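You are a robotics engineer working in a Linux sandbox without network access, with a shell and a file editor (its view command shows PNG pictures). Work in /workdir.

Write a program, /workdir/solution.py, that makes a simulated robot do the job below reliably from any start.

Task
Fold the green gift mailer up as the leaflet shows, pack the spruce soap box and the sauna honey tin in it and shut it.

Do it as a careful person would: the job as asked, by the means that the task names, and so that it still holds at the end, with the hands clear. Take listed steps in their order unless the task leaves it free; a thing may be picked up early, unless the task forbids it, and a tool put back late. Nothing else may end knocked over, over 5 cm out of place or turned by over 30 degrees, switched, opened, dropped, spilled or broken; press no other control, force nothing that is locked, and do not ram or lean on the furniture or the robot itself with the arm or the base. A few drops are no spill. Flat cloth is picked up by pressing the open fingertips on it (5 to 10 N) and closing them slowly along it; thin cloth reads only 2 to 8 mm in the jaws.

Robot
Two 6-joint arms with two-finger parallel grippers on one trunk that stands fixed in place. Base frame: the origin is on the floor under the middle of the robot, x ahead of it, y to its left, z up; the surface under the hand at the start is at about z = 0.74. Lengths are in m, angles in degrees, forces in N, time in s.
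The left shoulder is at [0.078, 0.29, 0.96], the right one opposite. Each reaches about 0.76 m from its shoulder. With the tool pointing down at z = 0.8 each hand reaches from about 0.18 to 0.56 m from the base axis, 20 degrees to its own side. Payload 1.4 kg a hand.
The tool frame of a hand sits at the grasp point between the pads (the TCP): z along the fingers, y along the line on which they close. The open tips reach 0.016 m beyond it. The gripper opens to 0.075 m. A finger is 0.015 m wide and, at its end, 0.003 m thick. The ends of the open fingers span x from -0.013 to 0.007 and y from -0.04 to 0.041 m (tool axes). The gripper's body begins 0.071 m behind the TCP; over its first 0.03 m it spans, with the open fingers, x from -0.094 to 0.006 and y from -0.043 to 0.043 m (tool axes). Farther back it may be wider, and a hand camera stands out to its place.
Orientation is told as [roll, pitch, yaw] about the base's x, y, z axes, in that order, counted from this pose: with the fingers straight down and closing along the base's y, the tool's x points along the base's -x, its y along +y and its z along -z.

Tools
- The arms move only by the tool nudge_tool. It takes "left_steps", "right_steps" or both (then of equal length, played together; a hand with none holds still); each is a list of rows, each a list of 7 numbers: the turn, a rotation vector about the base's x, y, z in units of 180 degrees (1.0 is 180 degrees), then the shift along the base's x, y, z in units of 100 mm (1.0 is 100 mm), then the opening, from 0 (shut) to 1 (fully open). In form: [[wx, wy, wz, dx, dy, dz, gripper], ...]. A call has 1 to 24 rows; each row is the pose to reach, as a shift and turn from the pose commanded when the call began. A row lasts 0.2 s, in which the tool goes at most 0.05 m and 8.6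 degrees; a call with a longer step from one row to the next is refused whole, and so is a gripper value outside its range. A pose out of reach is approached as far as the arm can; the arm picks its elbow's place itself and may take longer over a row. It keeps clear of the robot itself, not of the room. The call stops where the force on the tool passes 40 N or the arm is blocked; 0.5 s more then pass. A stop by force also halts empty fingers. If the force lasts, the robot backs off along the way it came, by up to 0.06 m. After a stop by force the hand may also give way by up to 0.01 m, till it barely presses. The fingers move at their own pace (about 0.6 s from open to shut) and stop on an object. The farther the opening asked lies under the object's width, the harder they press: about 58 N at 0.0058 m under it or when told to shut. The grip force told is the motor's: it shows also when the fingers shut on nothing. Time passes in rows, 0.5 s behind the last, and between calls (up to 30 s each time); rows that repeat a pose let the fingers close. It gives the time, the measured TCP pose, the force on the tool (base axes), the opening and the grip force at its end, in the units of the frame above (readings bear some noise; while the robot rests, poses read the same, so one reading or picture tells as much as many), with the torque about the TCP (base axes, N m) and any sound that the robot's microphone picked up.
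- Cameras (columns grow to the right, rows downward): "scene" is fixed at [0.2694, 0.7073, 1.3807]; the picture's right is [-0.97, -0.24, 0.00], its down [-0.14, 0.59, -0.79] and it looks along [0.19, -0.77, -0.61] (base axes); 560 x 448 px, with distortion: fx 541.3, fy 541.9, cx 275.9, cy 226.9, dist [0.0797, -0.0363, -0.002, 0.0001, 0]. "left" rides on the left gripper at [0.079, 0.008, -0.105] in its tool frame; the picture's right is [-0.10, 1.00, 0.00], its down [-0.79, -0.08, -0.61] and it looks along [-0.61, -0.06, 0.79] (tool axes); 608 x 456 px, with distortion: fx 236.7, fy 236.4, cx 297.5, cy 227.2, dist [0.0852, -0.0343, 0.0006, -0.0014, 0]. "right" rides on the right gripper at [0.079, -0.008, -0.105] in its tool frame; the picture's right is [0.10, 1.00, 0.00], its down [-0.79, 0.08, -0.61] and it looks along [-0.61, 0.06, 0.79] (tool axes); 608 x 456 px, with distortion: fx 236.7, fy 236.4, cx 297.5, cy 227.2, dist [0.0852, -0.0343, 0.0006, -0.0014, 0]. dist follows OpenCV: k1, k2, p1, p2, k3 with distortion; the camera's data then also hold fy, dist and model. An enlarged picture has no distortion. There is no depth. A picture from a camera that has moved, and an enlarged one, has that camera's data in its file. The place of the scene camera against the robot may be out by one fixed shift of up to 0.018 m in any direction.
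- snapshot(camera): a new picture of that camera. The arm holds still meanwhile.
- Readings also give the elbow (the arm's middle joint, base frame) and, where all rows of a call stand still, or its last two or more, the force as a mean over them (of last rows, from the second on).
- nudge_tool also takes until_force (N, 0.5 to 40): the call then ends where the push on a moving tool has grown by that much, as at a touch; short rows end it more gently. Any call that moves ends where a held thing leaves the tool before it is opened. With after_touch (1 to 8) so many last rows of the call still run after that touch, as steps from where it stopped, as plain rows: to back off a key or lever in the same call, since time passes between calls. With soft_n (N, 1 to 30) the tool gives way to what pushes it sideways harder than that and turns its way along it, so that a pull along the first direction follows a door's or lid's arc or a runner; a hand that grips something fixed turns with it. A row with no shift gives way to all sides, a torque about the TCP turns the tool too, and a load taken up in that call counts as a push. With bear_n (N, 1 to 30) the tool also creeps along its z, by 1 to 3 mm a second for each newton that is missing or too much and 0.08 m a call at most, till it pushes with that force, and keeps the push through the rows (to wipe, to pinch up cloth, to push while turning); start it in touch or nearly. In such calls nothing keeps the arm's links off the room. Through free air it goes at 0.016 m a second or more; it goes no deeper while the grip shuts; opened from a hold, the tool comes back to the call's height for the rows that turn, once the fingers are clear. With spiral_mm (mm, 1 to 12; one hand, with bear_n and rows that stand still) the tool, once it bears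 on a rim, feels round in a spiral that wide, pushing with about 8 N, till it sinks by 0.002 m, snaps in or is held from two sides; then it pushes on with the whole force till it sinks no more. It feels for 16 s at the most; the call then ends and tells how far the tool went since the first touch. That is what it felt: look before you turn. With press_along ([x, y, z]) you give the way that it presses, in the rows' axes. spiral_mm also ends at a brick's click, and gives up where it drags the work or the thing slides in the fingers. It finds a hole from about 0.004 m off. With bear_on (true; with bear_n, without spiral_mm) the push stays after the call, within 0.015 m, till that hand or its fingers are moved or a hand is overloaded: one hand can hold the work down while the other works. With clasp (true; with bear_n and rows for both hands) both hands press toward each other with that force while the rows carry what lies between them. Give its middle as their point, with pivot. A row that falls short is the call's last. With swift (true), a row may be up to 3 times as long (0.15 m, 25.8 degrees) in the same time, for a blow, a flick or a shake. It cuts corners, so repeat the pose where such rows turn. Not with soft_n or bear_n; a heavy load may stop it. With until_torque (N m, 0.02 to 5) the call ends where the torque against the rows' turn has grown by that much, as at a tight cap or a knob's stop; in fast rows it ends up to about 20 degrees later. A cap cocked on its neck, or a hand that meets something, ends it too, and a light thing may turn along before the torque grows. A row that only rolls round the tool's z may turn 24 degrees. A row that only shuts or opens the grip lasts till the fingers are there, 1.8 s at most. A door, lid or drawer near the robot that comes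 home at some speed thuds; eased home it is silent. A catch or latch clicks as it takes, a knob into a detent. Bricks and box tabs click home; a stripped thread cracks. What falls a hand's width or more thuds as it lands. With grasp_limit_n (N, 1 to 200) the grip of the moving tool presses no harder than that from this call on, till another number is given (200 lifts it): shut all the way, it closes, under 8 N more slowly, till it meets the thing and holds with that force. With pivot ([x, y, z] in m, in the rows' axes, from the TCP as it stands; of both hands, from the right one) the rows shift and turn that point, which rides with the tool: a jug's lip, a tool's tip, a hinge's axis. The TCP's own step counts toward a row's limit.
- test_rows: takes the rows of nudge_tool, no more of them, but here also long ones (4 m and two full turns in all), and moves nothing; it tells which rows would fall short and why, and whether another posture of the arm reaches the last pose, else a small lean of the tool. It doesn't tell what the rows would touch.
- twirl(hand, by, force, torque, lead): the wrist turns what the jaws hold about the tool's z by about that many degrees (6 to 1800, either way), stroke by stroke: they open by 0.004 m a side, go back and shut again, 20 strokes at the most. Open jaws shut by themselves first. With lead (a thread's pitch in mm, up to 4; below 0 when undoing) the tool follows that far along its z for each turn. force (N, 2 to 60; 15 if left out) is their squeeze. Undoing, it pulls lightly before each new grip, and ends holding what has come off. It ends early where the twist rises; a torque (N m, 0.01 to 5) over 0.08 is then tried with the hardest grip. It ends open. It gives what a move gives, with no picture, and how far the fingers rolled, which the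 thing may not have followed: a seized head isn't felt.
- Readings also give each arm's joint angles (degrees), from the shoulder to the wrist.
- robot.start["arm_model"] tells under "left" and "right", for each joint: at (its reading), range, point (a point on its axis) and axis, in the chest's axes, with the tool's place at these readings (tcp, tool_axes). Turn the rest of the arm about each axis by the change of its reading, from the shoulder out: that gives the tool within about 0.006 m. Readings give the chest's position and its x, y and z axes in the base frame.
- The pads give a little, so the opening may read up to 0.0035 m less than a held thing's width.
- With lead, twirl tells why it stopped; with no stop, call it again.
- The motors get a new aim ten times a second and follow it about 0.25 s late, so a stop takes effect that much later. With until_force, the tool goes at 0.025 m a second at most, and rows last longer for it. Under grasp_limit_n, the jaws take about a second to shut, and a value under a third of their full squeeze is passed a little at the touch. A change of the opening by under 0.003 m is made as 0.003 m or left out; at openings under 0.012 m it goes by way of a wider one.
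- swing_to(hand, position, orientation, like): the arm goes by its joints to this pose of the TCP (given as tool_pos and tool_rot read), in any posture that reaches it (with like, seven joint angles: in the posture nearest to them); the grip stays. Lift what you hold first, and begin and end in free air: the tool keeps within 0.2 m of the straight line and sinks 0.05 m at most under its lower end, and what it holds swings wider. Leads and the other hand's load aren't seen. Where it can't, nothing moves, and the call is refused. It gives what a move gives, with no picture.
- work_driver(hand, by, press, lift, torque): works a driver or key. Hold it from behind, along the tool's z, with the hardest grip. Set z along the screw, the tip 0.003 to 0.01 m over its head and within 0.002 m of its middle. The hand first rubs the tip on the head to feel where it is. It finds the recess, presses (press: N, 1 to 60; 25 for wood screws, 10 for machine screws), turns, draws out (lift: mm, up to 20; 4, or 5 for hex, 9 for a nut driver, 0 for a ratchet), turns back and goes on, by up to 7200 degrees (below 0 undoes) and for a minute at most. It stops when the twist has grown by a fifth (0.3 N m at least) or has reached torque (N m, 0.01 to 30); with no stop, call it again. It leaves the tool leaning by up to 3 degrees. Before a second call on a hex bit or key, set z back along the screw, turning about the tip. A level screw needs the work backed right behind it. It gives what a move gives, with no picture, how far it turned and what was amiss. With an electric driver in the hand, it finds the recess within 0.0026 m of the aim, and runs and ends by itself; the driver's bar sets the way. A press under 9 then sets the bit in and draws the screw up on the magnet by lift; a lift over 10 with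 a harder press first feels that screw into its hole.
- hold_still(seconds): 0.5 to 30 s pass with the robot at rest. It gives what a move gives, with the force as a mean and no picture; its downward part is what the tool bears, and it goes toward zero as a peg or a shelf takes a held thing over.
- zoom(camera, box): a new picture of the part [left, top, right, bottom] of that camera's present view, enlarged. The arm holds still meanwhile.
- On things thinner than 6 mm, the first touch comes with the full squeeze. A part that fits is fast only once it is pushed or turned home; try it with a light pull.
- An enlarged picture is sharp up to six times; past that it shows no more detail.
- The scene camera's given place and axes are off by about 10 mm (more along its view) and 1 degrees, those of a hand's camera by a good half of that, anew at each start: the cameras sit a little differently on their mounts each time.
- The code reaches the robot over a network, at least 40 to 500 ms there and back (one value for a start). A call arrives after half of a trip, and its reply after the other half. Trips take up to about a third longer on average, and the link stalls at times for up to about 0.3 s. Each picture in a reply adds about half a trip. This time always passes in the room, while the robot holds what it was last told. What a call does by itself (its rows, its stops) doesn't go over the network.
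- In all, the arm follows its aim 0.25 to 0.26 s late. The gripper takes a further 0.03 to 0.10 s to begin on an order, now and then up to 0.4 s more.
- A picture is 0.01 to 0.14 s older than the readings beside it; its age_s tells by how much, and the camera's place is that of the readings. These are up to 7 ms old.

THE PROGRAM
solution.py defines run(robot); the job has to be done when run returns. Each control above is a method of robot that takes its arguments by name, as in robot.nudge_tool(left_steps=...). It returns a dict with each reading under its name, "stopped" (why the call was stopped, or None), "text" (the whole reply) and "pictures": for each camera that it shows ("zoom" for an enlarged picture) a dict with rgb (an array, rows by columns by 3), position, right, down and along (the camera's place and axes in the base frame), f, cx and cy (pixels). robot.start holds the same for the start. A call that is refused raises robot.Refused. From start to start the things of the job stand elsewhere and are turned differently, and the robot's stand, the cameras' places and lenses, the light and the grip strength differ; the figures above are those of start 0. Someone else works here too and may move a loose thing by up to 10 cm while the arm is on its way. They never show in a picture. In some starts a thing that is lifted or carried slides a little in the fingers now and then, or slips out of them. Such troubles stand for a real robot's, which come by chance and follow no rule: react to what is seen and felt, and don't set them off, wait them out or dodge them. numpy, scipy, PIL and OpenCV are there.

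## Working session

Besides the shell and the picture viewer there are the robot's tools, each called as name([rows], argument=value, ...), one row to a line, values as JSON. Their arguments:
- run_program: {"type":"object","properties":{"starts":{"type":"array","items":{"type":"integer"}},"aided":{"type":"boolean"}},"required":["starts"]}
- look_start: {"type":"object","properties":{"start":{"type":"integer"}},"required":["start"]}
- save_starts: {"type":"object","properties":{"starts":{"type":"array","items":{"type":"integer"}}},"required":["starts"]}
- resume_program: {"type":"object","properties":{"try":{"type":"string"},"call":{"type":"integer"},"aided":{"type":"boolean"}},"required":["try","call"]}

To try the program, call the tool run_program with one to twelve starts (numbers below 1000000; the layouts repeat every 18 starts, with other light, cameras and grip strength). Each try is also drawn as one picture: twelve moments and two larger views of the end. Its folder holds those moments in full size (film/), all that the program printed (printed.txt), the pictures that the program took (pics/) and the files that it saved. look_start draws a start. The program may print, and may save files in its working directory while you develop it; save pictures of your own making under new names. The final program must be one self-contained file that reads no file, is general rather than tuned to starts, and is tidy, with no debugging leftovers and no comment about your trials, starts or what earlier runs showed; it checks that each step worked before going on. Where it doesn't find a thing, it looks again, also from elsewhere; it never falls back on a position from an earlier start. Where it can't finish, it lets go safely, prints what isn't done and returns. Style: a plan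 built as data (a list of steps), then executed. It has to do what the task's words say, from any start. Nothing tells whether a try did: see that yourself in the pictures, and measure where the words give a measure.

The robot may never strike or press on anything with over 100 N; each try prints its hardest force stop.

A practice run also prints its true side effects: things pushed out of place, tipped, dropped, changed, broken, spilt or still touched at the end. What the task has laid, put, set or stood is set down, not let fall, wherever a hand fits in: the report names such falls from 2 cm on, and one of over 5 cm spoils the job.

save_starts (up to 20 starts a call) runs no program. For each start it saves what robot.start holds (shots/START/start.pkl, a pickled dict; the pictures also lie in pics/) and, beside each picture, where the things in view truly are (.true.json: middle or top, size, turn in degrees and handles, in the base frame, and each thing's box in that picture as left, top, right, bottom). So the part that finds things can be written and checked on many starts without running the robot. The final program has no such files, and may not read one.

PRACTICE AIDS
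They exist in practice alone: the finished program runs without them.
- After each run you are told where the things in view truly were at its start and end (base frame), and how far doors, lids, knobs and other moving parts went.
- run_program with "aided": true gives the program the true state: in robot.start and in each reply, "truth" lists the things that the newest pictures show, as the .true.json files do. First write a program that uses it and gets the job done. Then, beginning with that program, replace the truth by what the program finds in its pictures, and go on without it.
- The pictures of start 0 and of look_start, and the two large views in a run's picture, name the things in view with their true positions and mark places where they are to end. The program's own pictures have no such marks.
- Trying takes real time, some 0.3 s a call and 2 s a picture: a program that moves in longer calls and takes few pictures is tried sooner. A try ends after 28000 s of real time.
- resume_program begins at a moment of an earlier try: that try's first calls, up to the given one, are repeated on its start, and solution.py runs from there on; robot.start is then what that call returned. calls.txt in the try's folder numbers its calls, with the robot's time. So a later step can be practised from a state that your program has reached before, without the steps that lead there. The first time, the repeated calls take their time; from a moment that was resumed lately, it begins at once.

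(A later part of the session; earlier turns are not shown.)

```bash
        self.look(hand, {name: 4, 'lid': 2}, guesses=[{name: 0}, {name: 40}])
        self.check(self.angles[name] > 65, f'the {name} stands out')

    def hold_left_wall(self):
        if self.holding[LEFT] != 'left wall' or LEFT in self.adrift:
            R = leaning(LEFT, FRONTWARD, (FRONTWARD, 8), (OUTWARD, 32))
            self.pin(LEFT, 'left wall', (-15, 86, 62.5), R, 0, 18, {'lid': 3})
        self.release(RIGHT)

    def bend_tuck(self):
        """Takes the tuck flap lightly between the jaws and turns it about its crease."""
        self.hold_left_wall()

        def at(lid, tuck, opening=0):
            return Pose(on_tuck(lid, tuck, 24) - 8 * V, leaning(RIGHT, OUTWARD, (OUTWARD, 18), (FRONTWARD, lid + tuck)),
                        opening)

        now = self.angles['lid'], self.angles['tuck']
        self.check(self.travel(RIGHT, at(*now, 44).but((0, -155, 6)), 150), 'the tuck flap is out of reach')
        self.must(RIGHT, at(*now, 44))
        self.must(RIGHT, *[at(*now, opening) for opening in (25, 10, 0, 0)], grasp_limit_n=12)
        self.check(self.width(RIGHT) > 0.8, 'the tuck flap is not in the jaws')
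        self.must(RIGHT, *[at(lid, tuck) for lid, tuck in ((-4, 25), (-8, 50), (-12, 72), (-17, 93)) if tuck > now[1]])
        self.must(RIGHT, at(-8, 70), at(-4, 52), at(-4, 52, 20))
        self.must(RIGHT, at(-4, 52, 42), grasp_limit_n=200)
        self.withdraw(RIGHT, 60)
        self.angles.update(lid=-2, tuck=45)
        self.look(RIGHT, {'lid': 4, 'tuck': 6}, 5, [{'tuck': 0}])
        self.check(self.angles['tuck'] > 25, 'the tuck flap has sprung back')

    def shut(self):
        """One finger leads the tuck flap down behind the front wall, then the other presses the lid home."""
        self.hold_left_wall()

        def finger(point, lean, push=None):
            return Pose(point, leaning(RIGHT, OUTWARD, (OUTWARD, 25), (FRONTWARD, lean)), 42, -U, push, corner=7)

        def at(lid, tuck, behind=3, force=2.5):
            return finger(on_tuck(lid, tuck, 35, behind), np.interp(lid + tuck, (45, 170), (10, 35)),
                          force * unit(LID_HINGE - on_tuck(lid, tuck, 35)))

        lid, tuck = self.angles['lid'], self.angles['tuck']
        self.must(RIGHT, at(lid, tuck, 46, 0), at(lid, tuck, 13, 0))
        self.must(RIGHT, at(lid + 3, tuck + 4), *[at(max(a, lid), b) for a, b in (
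            (8, 62), (18, 74), (30, 86), (42, 98), (52, 108), (58, 115)) if b > tuck + 6], step=10)
        self.must(RIGHT, at(63, 113), at(68, 108), step=6)
        for u, height, force in ((-56, 71, 1), (-64, 72, 2), (-66, 58, 3), (-66, 44, 5), (-66, 40, 9)):
            self.must(RIGHT, finger((u, LID_HINGE[1], height), 35, -force * UP), step=10)
        self.withdraw(RIGHT)
        self.angles.update(lid=90, tuck=90)
        self.park(LEFT)
        self.inspect(RIGHT, {'lid': 5}, [{'lid': lid, 'tuck': tuck} for lid in range(20, 85, 10) for tuck in (55, 100)])
        self.check(self.angles['lid'] > 84, 'the lid has not stayed shut')
E
cat > src/h_plan.py <<'E'


# ---------------------------------------------------------------- the plan
PLAN = [
    ('find the mailer and the tray', Job.survey),
    ('slide the blank to where both hands reach it', Job.slide_blank),
    ('raise the front wall', Job.raise_front),
    ('fold the back wall up', Job.fold_back),
    ('fold the front wall up', Job.fold_front),
    ('turn the right back ear in', Job.fold_ear, RIGHT, 'back'),
    ('turn the right front ear in', Job.fold_ear, RIGHT, 'front'),
    ('turn the left back ear in', Job.fold_ear, LEFT, 'back'),
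    ('turn the left front ear in', Job.fold_ear, LEFT, 'front'),
    ('set the back wall square', Job.square_back),
    ('roll the left side over its ears', Job.roll_side, LEFT),
    ('roll the right side over its ears', Job.roll_side, RIGHT),
    ('pack the spruce soap box', Job.pack, SOAP, 6, -33, 12),
    ('pack the sauna honey tin', Job.pack, TIN, -2, 34, 2),
    ('fold the right wing of the lid', Job.fold_wing, RIGHT),
    ('fold the left wing of the lid', Job.fold_wing, LEFT),
    ('fold the tuck flap', Job.bend_tuck),
    ('shut the lid', Job.shut),
]
TRIES = 3


def attempt(job, what, step, *arguments):
    """Does one step of the plan, again after a trouble; tells whether it worked."""
    for _ in range(TRIES):
        try:
            step(job, *arguments)
            return True
        except (Trouble, job.robot.Refused) as trouble:
            print(f'Trouble in the step "{what}": {trouble}.')
            job.let_go()
    return False


def run(robot):
    job = Job(robot)
    for number, step in enumerate(PLAN):
        if not attempt(job, *step):
            print('Not done: ' + '; '.join(what for what, *_ in PLAN[number:]) + '.')
            return
    print('The mailer is folded, packed and shut.')
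E
cat > x0.py <<'E'


import builtins,pickle,sys
from PIL import Image
np.set_printoptions(precision=1,suppress=True,linewidth=200)
def print(*a):
    with open('log.txt','a') as f: builtins.print(*a,file=f)
TN={'front wall':'front','back wall':'back','lid':'lid','tuck flap':'tuck'}
for _s in ('left','right'):
    for _a,_b in (('front ear','front ear'),('back ear','back ear'),('outer wall','outer'),('wall top','top'),('inner wall','inner'),('lid wing','wing')): TN[f'{_s} {_a}']=f'{_s} {_b}'
def ab(k): return k[0].upper() if ' ' not in k else ''.join(w[0] for w in k.split())
def thing(r,n): return next((t for t in r.get('truth',[]) if t['name']==n),None)
def ff(a): return ','.join(f'{round(x):d}' for x in a)
class X(Job):
    def truth(s): return getattr(s,'tr',s.reading)
    def true_angles(s): return {TN[t['name'][18:]]:t['now'] for t in s.truth().get('truth',[]) if 'now' in t and t['name'][18:] in TN}
    def st(s):
        old=s.__dict__.setdefault('old',{}); o=''
        for k,v in sorted(s.true_angles().items()):
            if abs(v-old.get(k,0))>1.9: old[k]=v; o+=f' {ab(k)}={v:.0f}'
        for n,k in (('green gift mailer','M'),('spruce soap box','SOAP'),('sauna honey tin','TIN'),('small order tray','TRAY')):
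            m=thing(s.truth(),n)
            if m:
                v=np.r_[np.array(m['centre'])*1000-(0,0,741),(m['yaw']+90*(k=='M')+180)%360-180,m['tilt']]
                if np.abs(v-old.get(k,0)).max()>(2.5 if k=='M' else 6): old[k]=v; o+=f' {k}({ff(v)})'
        return o
    def who(s):
        f=sys._getframe(2); n=[]
        while f and f.f_code.co_name not in('attempt','run'):
            if f.f_code.co_name not in('move','go','must','carry','look'): n.append(f.f_code.co_name)
            f=f.f_back
        return '<'.join(n[:2])
    def play(s,rows,options):
        ok=super().play(rows,options); s.tr=s.reading
        if s.reading.get('heard'): print('   SOUND',s.reading['heard'])
        if not ok: print('   !',str(s.reading['stopped'])[:130],[str(v)[:130] for k,v in s.reading.items() if 'reach' in k])
        return ok
    def move(s,paths,**k):
        ok=super().move(paths,**k)
        print(s.robot.n,s.who(),*[f"{NAME[h][0]} {ff(s.tip(h))} e{ff(s.tip(h)-s.pose[h].point)} F{ff(s.force(h))} g{s.width(h):.0f}/{s.grip(h):.1f}" for h in paths],'|'+s.st())
        return ok
    def picture(s,hand):
        r=s.robot; s.tr=r.snapshot(camera=NAME[hand]); p=s.tr['pictures'][NAME[hand]]
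        pickle.dump((hand,p,s.reading,s.tr.get('truth'),{k:getattr(s,k) for k in('state','doubt','rest','mount','mount_errors','angles')}),open(f'look{r.n:03d}.pkl','wb')); s.nl=r.n
        class R: snapshot=staticmethod(lambda camera:s.tr)
        s.robot=R
        try: return super().picture(hand)
        finally: s.robot=r
    def look(s,hand,loose=None,*a,**k):
        t=s.tool(hand)(TIP); ok=super().look(hand,loose,*a,**k); o=s.st()
        if s.truth().get('truth') and s.who()[:6] not in('survey','pack'): s.scene()
        T=s.true_angles(); print(f'{s.nl}  look {NAME[hand][0]} {s.share:.2f} d{ff(s.tool(hand)(TIP)-t)} W{ff(s.state[22:])}',*[f"{ab(n)}={s.angles[n]:.0f}/{T.get(n,np.nan):.0f}" for n in loose or {}],'|'+o+s.st())
        return ok
    def look_for(s,th,*a,**k):
        p=super().look_for(th,*a,**k); t=thing(s.truth(),th.name)
        print(f'{s.nl}  find',th.name[:6],p and ff([*p.t[:2],p.yaw]),t and ff([*np.array(t['centre'][:2])*1000,t['yaw']]),'|'+s.st()); return p
    def scene(s):
        s.tr=s.robot.snapshot(camera='scene'); s.sc=s.tr['pictures']['scene']; Image.fromarray(s.sc['rgb']).save(f's{s.robot.n:03d}.jpg'); return s.sc
    def shot(s,name,at=(0,0,30),size=450):
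        c=s.sc if hasattr(s,'sc') else s.scene(); d=s.work(at)/1000-c['position']; z=d@c['along']; u=c['cx']+c['f']*(d@c['right'])/z; v=c['cy']+c['f']*(d@c['down'])/z
        w=min(280,c['f']*size/2000/z); h=w*0.8; u=np.clip(u,w,560-w); v=np.clip(v,h,448-h)
        s.tr=s.robot.zoom(camera='scene',box=[int(u-w),int(v-h),int(u+w),int(v+h)]); Image.fromarray(s.tr['pictures']['zoom']['rgb']).save(name+'.png')
    def let_go(s):
        s.shot(f't{s.robot.n:03d}'); super().let_go(); s.shot(f't{s.robot.n:03d}')
    def ckpt(s,k):
        d={k:v for k,v in s.__dict__.items() if k not in('robot','tr','sc','view')}|{'reading':{k:v for k,v in s.reading.items() if k!='pictures'},'seen_at':{t.name:p for t,p in s.seen_at.items()}}
        pickle.dump(d,open(f'ck_{k}.pkl','wb'))
        print(f'== ckpt {k} call {s.robot.n} t={s.reading["clock"]} {PLAN[k][0]} |',*[f'{ab(k)}={v:.0f}' for k,v in sorted(s.old.items()) if k in PANELS],ff(s.old.get('M',())))
class Count:
    def __init__(s,r,n=0): s.r=r; s.n=n; s.start=r.start; s.Refused=r.Refused
    def __getattr__(s,k):
        def f(**a): s.n+=1; return getattr(s.r,k)(**a)
        return f
class _P(pickle.Pickler):
    def reducer_override(s,o):
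        if type(o).__name__ in('Frame','Pose','View'): return dict,([('__c',type(o).__name__),*o.__dict__.items()],)
        return NotImplemented
pickle.dump=lambda o,f:_P(f).dump(o)
def revive(o):
    if isinstance(o,dict):
        d={k:revive(v) for k,v in o.items() if k!='__c'}
        if '__c' not in o: return d
        x=object.__new__(globals()[o['__c']]); x.__dict__=d; return x
    return type(o)(map(revive,o)) if isinstance(o,(list,tuple)) else o
LAST=99; CK=None
def run(robot):
    if CK:
        import base64; b=object.__new__(X); b.__dict__=revive(pickle.loads(base64.b64decode(CK[2]))); b.robot=Count(robot,CK[1]); b.seen_at={t:b.seen_at.get(t.name) for t in(SOAP,TIN)}
    else: b=X(Count(robot))
    for k in range(int(CK[0])+1 if CK else 0,min(len(PLAN),LAST+1)):
        if not attempt(b,*PLAN[k]): print('FAILED',k,PLAN[k][0]); return
        if k==0: print('bench',ff([*b.bench.t[:2],b.bench.yaw]),'tray',b.tray and ff([*b.tray.t[:2],b.tray.yaw]))
        b.ckpt(k)
    b.shot('end'); print('DONE')
E
cat > go.sh <<'E'
# sh go.sh [python lines]  -> dev build ; sh final.sh -> final build
cd /workdir/dev; { cat src/?_*.py x0.py; for l in "$@"; do echo "$l"; done; } > ../solution.py; python3 -m py_compile ../solution.py
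E
cat > dry.py <<'E'
"""dry run: python3 dry.py x y yaw [extra] -> joint/platform/guard clearances per step; import for region scans"""
import sys,glob,os
os.chdir('/workdir/dev'); exec(open('chk.py').read()); S={}; exec(''.join(open(f).read() for f in sorted(glob.glob('src/?_*.py'))),S)
_ld=S['loaded']; S['loaded']=lambda h,t,at,F:(FJ.append(joint_room(h,_ld(h,t,at,F))),t)[1]; FJ=[]
class D(S['Job']):
    def __init__(s,robot):
        S['Arms'].__init__(s,robot); s.state=np.zeros(25); s.doubt=np.eye(25); s.state[22:]=robot.m; s.bench=s.work=S['on_table'](*robot.m); s.angles=dict.fromkeys(PANELS,0.); s.holding=dict.fromkeys(NAME); s.tray=None; s.seen_at={}
    as_true=as_read=lambda s,h,t:t
    def check(s,*a): pass
    def look(s,hand,loose=None,moved=3,guesses=()):
        if guesses and s.stage==3: s.angles['back']=86
        if guesses and s.stage==4: s.angles['front']=84
        return True
    def look_for(s,*a,**k): return None
    def edge_angle(s,*a,**k): return 85
    def locate(s,th): return S['on_table'](400,200,0,762)
    def packed(s,th,hands=(1,)): super().packed(th,(1,)); return True
class Fake:
    Refused=KeyError
    def __init__(s,x,y,yaw,card=False):
        s.T={1:Frame(attitude(110,(110,8)),(340,60,916)),-1:Frame(attitude(-125,(-125,8)),(370,-330,916))}; s.g={1:75,-1:75}; s.t=0; s.m=(x,y,yaw); s.start=s.rd(); s.seen={}; s.card=card
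    def rd(s):
        r={'text':'','stopped':None,'clock':s.t}
        for h,n in NAME.items():
            r[n+'_tool_pos']=s.T[h].t/1000; r[n+'_tool_rot']=Rotation.from_matrix(s.T[h].R@np.diag([-1.,1,-1])).as_euler('xyz',degrees=True)
            r[n+'_grip_width']=s.g[h]/1000; r[n+'_grip_force']=99
            f=sys._getframe()
            while f and f.f_code.co_name!='pin': f=f.f_back
            r[n+'_ft_force']=np.array([0,0,f.f_locals['force'] if f else 9.])
        return r
    def nudge_tool(s,**kw):
        T0=dict(s.T); os=[]; f=sys._getframe(); fr=[]
        while f:
            if f.f_code.co_filename=='<string>' and f.f_code.co_name not in('play','move','go','must','travel','carry'): fr.append(f'{f.f_code.co_name}:{f.f_lineno}')
            f=f.f_back
        A=s.job; M=Frame(A.work.R,A.work.t)
        for i in range(len(kw.get('left_steps') or kw.get('right_steps'))):
            for h,n in NAME.items():
                if n+'_steps' in kw: r=np.array(kw[n+'_steps'][i]); s.T[h]=Frame(turn(r[:3],180)@T0[h].R,T0[h].t+100*r[3:6]); s.g[h]=75*r[6]
            o=check(M,(M.inv@s.T[1],s.g[1]),(M.inv@s.T[-1],s.g[-1]),A.angles if s.card else None,tuple(PANELS)); s.t+=.2
            if FJ: o['jload']=min(FJ); FJ.clear()
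            os.append(o)
        s.t+=.7; key=(A.stage,'<'.join(fr[:3])); s.seen[key]=worst(os+[s.seen.get(key,{})])
        return s.rd()
def dry(m,card=False):
    R=Fake(*m,card); R.job=b=D(R)
    for k,(w,f,*a) in enumerate(S['PLAN']):
        if k>1: b.stage=k; f(b,*a)
    return R
if __name__=='__main__':
    R=dry(list(map(float,sys.argv[1:4])),len(sys.argv)>5); lim=float(sys.argv[4]) if len(sys.argv)>4 else 0
    for k,o in R.seen.items():
        b=' '.join(f'{n}={v:.0f}' for n,v in o.items() if v<NEED[n[0]]+lim)
        if b: print(*k,b)
    print('time',round(R.t))
E
sh go.sh; time python3 dry.py 372 -140 -15 6
```

```text
2 raise_front:934 guard=23
3 fold_back:978 jR=10
3 fold_back:985 jR=6
4 fold_front:997 pL=20
5 withdraw:796<release:803<park:771 jR=9
5 park:772<hold_front:831<fold_ear:1010 jR=8
6 approach:786<fold_ear:1027 pR=-3
6 fold_ear:1028 jR=12
11 approach:786<lift_inner:1060<roll_side:1142 pR=-6
11 lift_inner:1071<roll_side:1142 pR=-7
11 lift_inner:1072<roll_side:1142 pR=-7
11 lift_inner:1074<roll_side:1142 pR=-4
11 lift_inner:1075<roll_side:1142 pR=1
11 stand_outer:1089<roll_side:1143 pR=-12
11 stand_outer:1090<roll_side:1143 pR=-11
11 stand_outer:1091<roll_side:1143 pR=-9
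11 stand_outer:1092<roll_side:1143 pR=-3
11 roll_over:1105<roll_side:1145 pR=19
11 roll_over:1111<roll_side:1145 pR=17
11 roll_over:1114<roll_side:1145 pR=14
11 roll_over:1117<roll_side:1145 pR=14
11 seat_tabs:1125<roll_side:1146 pR=20
11 seat_tabs:1126<roll_side:1146 pR=20
11 seat_tabs:1127<roll_side:1146 pR=20
11 seat_tabs:1129<roll_side:1146 pR=20
11 withdraw:796<seat_tabs:1133<roll_side:1146 pR=15
16 bend_tuck:1277 hh=17
time 378
real	0m2.197s
user	0m2.163s
sys	0m0.104s
```

```bash
cd /workdir/dev; ls; wc -l src/*; cat go.sh last.sh res.sh
```

```text
chk.py
dry.py
e1.py
e10.py
e11.py
e12.py
e13.py
e14.py
e15.py
e16.py
e17.py
e2.py
e3.py
e4.py
e5.py
e6.py
e7.py
e8.py
e9.py
f1.py
g1.py
g2.py
gfit.py
gfit0.py
gfit1.py
gfit2.py
gfit3.py
go.sh
guard.pkl
guard2.pkl
guard_x.npy
guard_x0.npy
guard_x1.npy
kfit.py
kin.py
last.sh
lib0.py
lib1.py
mont.py
old
pnp.pkl
res.sh
s1.py
s10.py
s2.py
s3.py
s4.py
s5.py
s6.py
s7.py
s8.py
s9.py
src
t.py
t2.py
top.py
v1.py
v2.py
v3.py
v4.py
v5.py
v6.py
v7.py
v8.py
vlib.py
x0.py
x1.py
  209 src/a_geo.py
  151 src/b_rig.py
  147 src/c_see.py
  155 src/d_track.py
   88 src/e_things.py
  103 src/f_hands.py
  454 src/g_job.py
   45 src/h_plan.py
 1352 total
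# sh go.sh [python lines]  -> dev build ; sh final.sh -> final build
cd /workdir/dev; { cat src/?_*.py x0.py; for l in "$@"; do echo "$l"; done; } > ../solution.py; python3 -m py_compile ../solution.py
cd /workdir; p=$(ls -d runs/* | tail -1 | sed 's/_start.*//'); date
for d in ${p}_*; do rm -f L; ln -s $d L; echo $d; tail -8 $d/printed.txt | cut -c1-300; cut -c1-240 $d/log.txt | tail -n ${1:-200}; done
# sh res.sh rundir stage : append checkpoint to solution.py
python3 - "$@" <<'P'
import sys,base64,re
d='/workdir/runs/'+sys.argv[1]; n=int(re.search(rf'== ckpt {sys.argv[2]} call (\d+)',open(d+'/log.txt').read())[1])
open('/workdir/solution.py','a').write(f"\nCK=({sys.argv[2]!r},{n},{base64.b64encode(open(f'{d}/ck_{sys.argv[2]}.pkl','rb').read())!r})\n"); print(sys.argv[1],'call',n)
P
```

```bash
cd /workdir/dev; cat src/a_geo.py src/b_rig.py
```

```text
import re

import cv2
import numpy as np
from scipy.optimize import least_squares
from scipy.spatial.transform import Rotation

# Lengths are in mm, angles in degrees and forces in N. The mailer's own axes are
# U (from the front wall to the lid), V (to its left) and UP, from the middle of its base.
U, V, UP = np.eye(3)
LEFT, RIGHT = 1, -1
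NAME = {LEFT: 'left', RIGHT: 'right'}
TABLE = 740.0
BACKWARD, OUTWARD, FRONTWARD = 0, 90, 180


def vec(*a):
    return np.array(a, float)


def unit(v):
    return np.asarray(v, float) / np.linalg.norm(v)


def sin(a):
    return np.sin(np.radians(a))


def cos(a):
    return np.cos(np.radians(a))


def heading(a):
    return vec(cos(a), sin(a), 0)


def turn(axis, angle=1.0):
    """Rotation matrix about an axis."""
    return cv2.Rodrigues(np.radians(np.asarray(axis, float) * angle))[0]


def turn_of(R):
    """Rotation vector of a matrix, in degrees."""
    return Rotation.from_matrix(R).as_rotvec(degrees=True)


def attitude(camera, *leans):
    """Tool axes: fingers down and the camera toward a heading, then leant by (heading, angle) pairs."""
    x = heading(camera)
    R = np.column_stack([x, np.cross(-UP, x), -UP])
    for toward, angle in leans:
        R = turn(heading(toward + 90), angle) @ R
    return R


def leaning(hand, camera, *leans):
    """The same with the headings of the left hand, which are mirrored for the right one."""
    return attitude(hand * camera, *[(hand * toward, angle) for toward, angle in leans])


class Frame:
    """A rigid placement."""

    def __init__(self, R=np.eye(3), t=np.zeros(3)):
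        self.R, self.t = np.asarray(R, float), np.asarray(t, float)

    def __call__(self, p):
        return np.asarray(p, float) @ self.R.T + self.t

    def __matmul__(self, other):
        return Frame(self.R @ other.R, self(other.t))

    @property
    def inv(self):
        return Frame(self.R.T, -self.R.T @ self.t)

    @property
    def yaw(self):
        return np.degrees(np.arctan2(self.R[1, 0], self.R[0, 0]))


def on_table(x, y, yaw, z=TABLE):
    return Frame(turn(UP, yaw), vec(x, y, z))


# ---------------------------------------------------------------- the arms
SHOULDER = {LEFT: vec(60, 300, 960), RIGHT: vec(60, -300, 960)}
UPPER_ARM, FOREARM, WRIST, TOOL, TOOL_SIDE, ELBOW_ZERO = 264.0, 252.2, 73.9, 166.4, 43.7, 13.76
JOINT_LOW, JOINT_HIGH = vec(-148, -88, 25, -88, 2, -118), vec(173, 118, 175, 88, 178, 118)
SAG = vec(0, 0.1, 0.06, 0.7, 1.9, 0.8)                      # degrees per N m that the readings miss
DRAG = vec(0.05, 0.22, 0.17, 0.7, 0.62, 0.85)               # degrees by which friction holds a joint back
GIVE = SAG + np.degrees(1 / vec(280, 300, 250, 35, 13, 8))  # degrees per N m in all


def joints(hand, tool):
    """Joint angles that give a tool frame, or None."""
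    x, _, z = tool.R.T
    w = tool.t - TOOL * z - TOOL_SIDE * x - SHOULDER[hand]
    swing = np.degrees(np.arctan2(w[1], w[0]))
    out, across = heading(swing), heading(swing + 90)
    pitch = np.degrees(np.arctan2(z @ out, z[2])) % 360
    r, h = np.hypot(w[0], w[1]) - 20 - WRIST * sin(pitch), w[2] - WRIST * cos(pitch)
    c = (r * r + h * h - UPPER_ARM ** 2 - FOREARM ** 2) / (2 * UPPER_ARM * FOREARM)
    if abs(c) > 1:
        return None
    bend = np.degrees(np.arccos(c))
    q2 = np.degrees(np.arctan2(r, h) - np.arctan2(FOREARM * sin(bend), UPPER_ARM + FOREARM * c))
    x0 = out * cos(pitch) - UP * sin(pitch)
    roll = np.degrees(np.arctan2(x @ np.cross(z, x0), x @ x0))
    side = np.degrees(np.arcsin(np.clip(z @ across, -1, 1)))
    return vec(-hand * swing, q2, bend + ELBOW_ZERO, pitch - q2 - bend - ELBOW_ZERO, 90 + hand * side, -hand * roll)


def arm_at(hand, q):
    """Tool frame, and a point on and the axis of each joint."""
    out, across = heading(-hand * q[0]), heading(90 - hand * q[0])

    def way(a):
        return out * sin(a) + UP * cos(a)

    pitch, side = q[1] + q[2] + q[3], hand * (q[4] - 90)
    p2 = SHOULDER[hand] + 20 * out
    p3 = p2 + UPPER_ARM * way(q[1])
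    p4 = p3 + FOREARM * way(q[1] + q[2] - ELBOW_ZERO)
    w = p4 + WRIST * way(pitch)
    z, x0 = way(pitch) * cos(side) + across * sin(side), way(pitch + 90)
    x = x0 * cos(q[5]) - hand * np.cross(z, x0) * sin(q[5])
    tool = Frame(np.column_stack([x, np.cross(z, x), z]), w + TOOL * z + TOOL_SIDE * x)
    points = np.array([SHOULDER[hand], p2, p3, p4, w, w])
    return tool, points, np.array([-hand * UP, across, across, across, -hand * x0, -hand * z])


def joint_room(hand, tool):
    q = joints(hand, tool)
    return -99.0 if q is None else min((q - JOINT_LOW).min(), (JOINT_HIGH - q).min())


def loaded(hand, tool, at, force):
    """The command that makes the soft arm push with a force at a point while the tool stays where it is."""
    q = joints(hand, tool)
    if q is None:
        return tool
    _, points, axes = arm_at(hand, q)
    return arm_at(hand, q + GIVE * (np.cross(axes, at - points) @ force) / 1000)[0]


# ---------------------------------------------------------------- the mailer
CARD = 3.0
LID_HINGE = vec(54, 20, 62.2)


def blank():
    """Panels of the flat blank: name -> (parent, point on the crease, way from the crease, outline)."""
    def box(u0, u1, v):
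        return [(u0, -v), (u1, -v), (u1, v), (u0, v)]

    corner = [(252 + 20 * sin(a), 52.5 + 20 * cos(a)) for a in (0, 22.5, 45, 67.5, 90)]
    tuck = [(219, 72.5), *corner, *[(u, -v) for u, v in corner[::-1]], (219, -72.5)]
    notch = [(-114 + 10 * sin(a), 10 * cos(a)) for a in range(0, 181, 45)]
    panels = {'base': (None, None, None, box(-54, 54, 88)),
              'front': ('base', (-54, 0), -U, [(-114, -85), (-54, -85), (-54, 85), (-114, 85), *notch]),
              'back': ('base', (54, 0), U, box(54, 114.7, 85)),
              'lid': ('back', (114.7, 0), U, box(114.7, 219, 77.5)),
              'tuck': ('lid', (219, 0), U, tuck)}
    ear = [(112, 85), (110.5, 109), (97, 135), (61.5, 135), (57, 130), (56, 85)]
    wing = [(116, 77.5), (118, 90), (124, 101), (134, 111), (146, 121), (159, 130), (192, 130), (210, 77.5)]
    inner = [(48, 156), (48, 214.5), (36, 214.5), (36, 218.5), (19, 218.5), (19, 214.5)]
    for s, side in NAME.items():
        for name, parent, v, outline in (
                ('front ear', 'front', 85, [(-u, v) for u, v in ear]), ('back ear', 'back', 85, ear),
                ('wing', 'lid', 77.5, wing),
                ('outer', 'base', 88.2, [(-54.5, 88.2), (54.5, 88.2), (54.5, 149.3), (-54.5, 149.3)]),
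                ('top', side + ' outer', 149.3, [(-50.5, 149.3), (50.5, 149.3), (50.5, 156), (-50.5, 156)]),
                ('inner', side + ' top', 156, inner + [(-u, v) for u, v in inner[::-1]])):
            panels[f'{side} {name}'] = (parent, (0, s * v), s * V, [(u, s * v) for u, v in outline])
    return panels


PANELS = blank()


def folded(angles):
    """Where each panel has gone from its place in the flat blank, for these crease angles."""
    frames = {'base': Frame()}
    for name, (parent, point, way, _) in PANELS.items():
        if parent:
            R, p = turn(np.cross(way, UP), angles.get(name, 0.0)), vec(*point, CARD / 2)
            frames[name] = frames[parent] @ Frame(R, p - R @ p)
    return frames


def outlines(angles):
    """The panels' outlines at these crease angles."""
    return [frame(np.pad(PANELS[name][3], ((0, 0), (0, 1)))) for name, frame in folded(angles).items()]


def polar(hinge, way, angle, radius, behind=0.0):
    """The point at a radius on a flap that lay along way from its hinge and has turned up by an angle."""
    return np.asarray(hinge, float) + radius * (way * cos(angle) + UP * sin(angle)) - behind * onward(way, angle)


def onward(way, angle):
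    """The direction in which that flap turns on."""
    return UP * cos(angle) - way * sin(angle)


def on_tuck(lid, tuck, radius, behind=0.0):
    """The point at a radius on the tuck flap of the erected box, at these crease angles."""
    return polar(polar(LID_HINGE, U, 90 + lid, 104.3), U, 90 + lid + tuck, radius, behind)


# ---------------------------------------------------------------- moving
class Trouble(Exception):
    """A step did not go as it should."""


class Pose:
    """A fingertip at a point, with tool axes R. With finger (a direction) it is the pad on that side,
    else the middle between the pads; push is the force that it is to bring to bear."""

    def __init__(self, point, R, opening=0.0, finger=None, push=None, corner=0.0):
        self.point, self.R, self.opening, self.finger = np.asarray(point, float), R, opening, finger
        self.push, self.corner = push, corner

    def but(self, shift=(0, 0, 0), **changes):
        other = Pose(self.point + shift, self.R, self.opening, self.finger, self.push, self.corner)
        other.__dict__.update(changes)
        return other

    def moved(self, frame):
        return self.but(point=frame(self.point), R=frame.R @ self.R)

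    @property
    def tip(self):
        side = 0 if self.finger is None else np.sign(self.R[:, 1] @ self.finger)
        return vec(self.corner, side * self.opening / 2, 16)

    @property
    def tool(self):
        return Frame(self.R, self.point - self.R @ self.tip)


class Arms:
    """Moves the hands through poses that are given in the axes of self.work."""

    def __init__(self, robot):
        self.robot, self.reading = robot, robot.start
        self.work = Frame()
        self.aim = {h: self.read(h) for h in NAME}
        self.opening = {h: min(75.0, self.width(h)) for h in NAME}
        self.pose, self.adrift, self.clicks = {}, set(), 0
        self.lead = {h: np.zeros(6) for h in NAME}

    def read(self, hand):
        R = Rotation.from_euler('xyz', self.reading[NAME[hand] + '_tool_rot'], degrees=True).as_matrix()
        return Frame(R @ np.diag([-1.0, 1, -1]), 1000 * np.array(self.reading[NAME[hand] + '_tool_pos']))

    def width(self, hand):
        return 1000 * self.reading[NAME[hand] + '_grip_width']

    def grip(self, hand):
        return self.reading[NAME[hand] + '_grip_force']

    def force(self, hand):
        return self.work.R.T @ self.reading[NAME[hand] + '_ft_force']

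    def as_read(self, hand, tool):
        return tool

    def as_true(self, hand, tool):
        return tool

    def tool(self, hand):
        """Where the tool is, in the work's axes."""
        return self.work.inv @ self.as_true(hand, self.read(hand))

    def tip(self, hand):
        return self.tool(hand)(self.pose[hand].tip)

    def command(self, hand, pose, before):
        """What to ask of the arm, coming from the command before, so that it gets to a pose."""
        tool = self.as_read(hand, self.work @ pose.tool)
        if pose.push is not None:
            tool = loaded(hand, tool, tool(pose.tip), self.work.R @ pose.push)
        q, q_before = joints(hand, tool), joints(hand, before)
        if q is None or q_before is None:
            return tool
        self.lead[hand] = np.clip(2 * self.lead[hand] + q - q_before, -DRAG, DRAG)
        return arm_at(hand, q + self.lead[hand])[0]

    def move(self, paths, step=40.0, swing=8.0, carrying=False, **options):
        """Plays {hand: poses} together; tells whether they were played to their end. Card that slides out
        of the jaws stops a call too: unless the hand is carrying, the rest is then played on."""
        count = max(map(len, paths.values()))
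        goals = {}
        for hand, poses in paths.items():
            goals[hand], before = [], self.aim[hand]
            for pose in poses:
                before = self.command(hand, pose, before)
                goals[hand].append((before, pose.opening))
            goals[hand] += goals[hand][-1:] * (count - len(poses))
            self.pose[hand] = poses[-1]
        held = {hand: [(self.aim[hand], self.opening[hand])] * count for hand in NAME}
        done = stops = 0
        while done < count:
            rows = self.rows({hand: path[done:] for hand, path in goals.items()}, step, swing)[:24]
            if self.play(rows, options):
                done += sum(ends for _, ends in rows)
                continue
            stops += 1
            slid = re.search(r'row (\d+).*held thing', self.reading['stopped'] or '')
            if carrying or not slid or stops > 4:
                return False
            done += sum(ends for _, ends in rows[:int(slid[1]) - 1])
            goals = {**held, **goals}
        return True

    def rows(self, goals, step, swing):
        """Short rows from the present commands through goals, each with whether it ends at one."""
        rows, now = [], {hand: (self.aim[hand], self.opening[hand]) for hand in goals}
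        for goal in (dict(zip(goals, at_once)) for at_once in zip(*goals.values())):
            legs = {h: (goal[h][0].t - now[h][0].t, turn_of(goal[h][0].R @ now[h][0].R.T)) for h in goal}
            count = max(1, *(int(np.ceil(max(np.linalg.norm(d) / step, np.linalg.norm(w) / swing)))
                             for d, w in legs.values()))
            for k in np.arange(1, count + 1) / count:
                rows.append(({h: (Frame(turn(w, k) @ now[h][0].R, now[h][0].t + k * d),
                                  now[h][1] + k * (goal[h][1] - now[h][1])) for h, (d, w) in legs.items()}, k == 1))
            now = goal
        return rows

    def play(self, rows, options):
        steps = {NAME[h] + '_steps': [[*map(float, turn_of(row[h][0].R @ self.aim[h].R.T) / 180),
                                       *map(float, (row[h][0].t - self.aim[h].t) / 100),
                                       float(np.clip(row[h][1] / 75, 0, 1))] for row, _ in rows]
                 for h in rows[0][0]}
        self.reading = self.robot.nudge_tool(**steps, **options)
        for hand, (tool, opening) in rows[-1][0].items():
            self.aim[hand], self.opening[hand] = tool, opening
        self.clicks += str(self.reading.get('heard')).count('click')
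        short = any('reach' in key for key in self.reading)
        for hand in NAME if self.reading['stopped'] else rows[0][0] if short else ():
            self.aim[hand] = self.read(hand)
            self.adrift.add(hand)
        return not (self.reading['stopped'] or short)

    def go(self, hand, *poses, **options):
        return self.move({hand: list(poses)}, **options)

    def here(self, hand):
        tool = self.work.inv @ self.as_true(hand, self.aim[hand])
        return Pose(tool(vec(0, 0, 16)), tool.R, self.opening[hand])

    def travel(self, hand, pose, height):
        """Up to a height, across, and down to a pose."""
        way = [p.but(UP * max(0, height - p.point[2]), push=None) for p in (self.here(hand), pose)]
        if hand in self.adrift and self.go(hand, *way):
            self.aim[hand] = arm_at(hand, joints(hand, self.read(hand)) + self.lead[hand])[0]
            self.adrift.discard(hand)
            way = []
        return self.go(hand, *way, pose)
```

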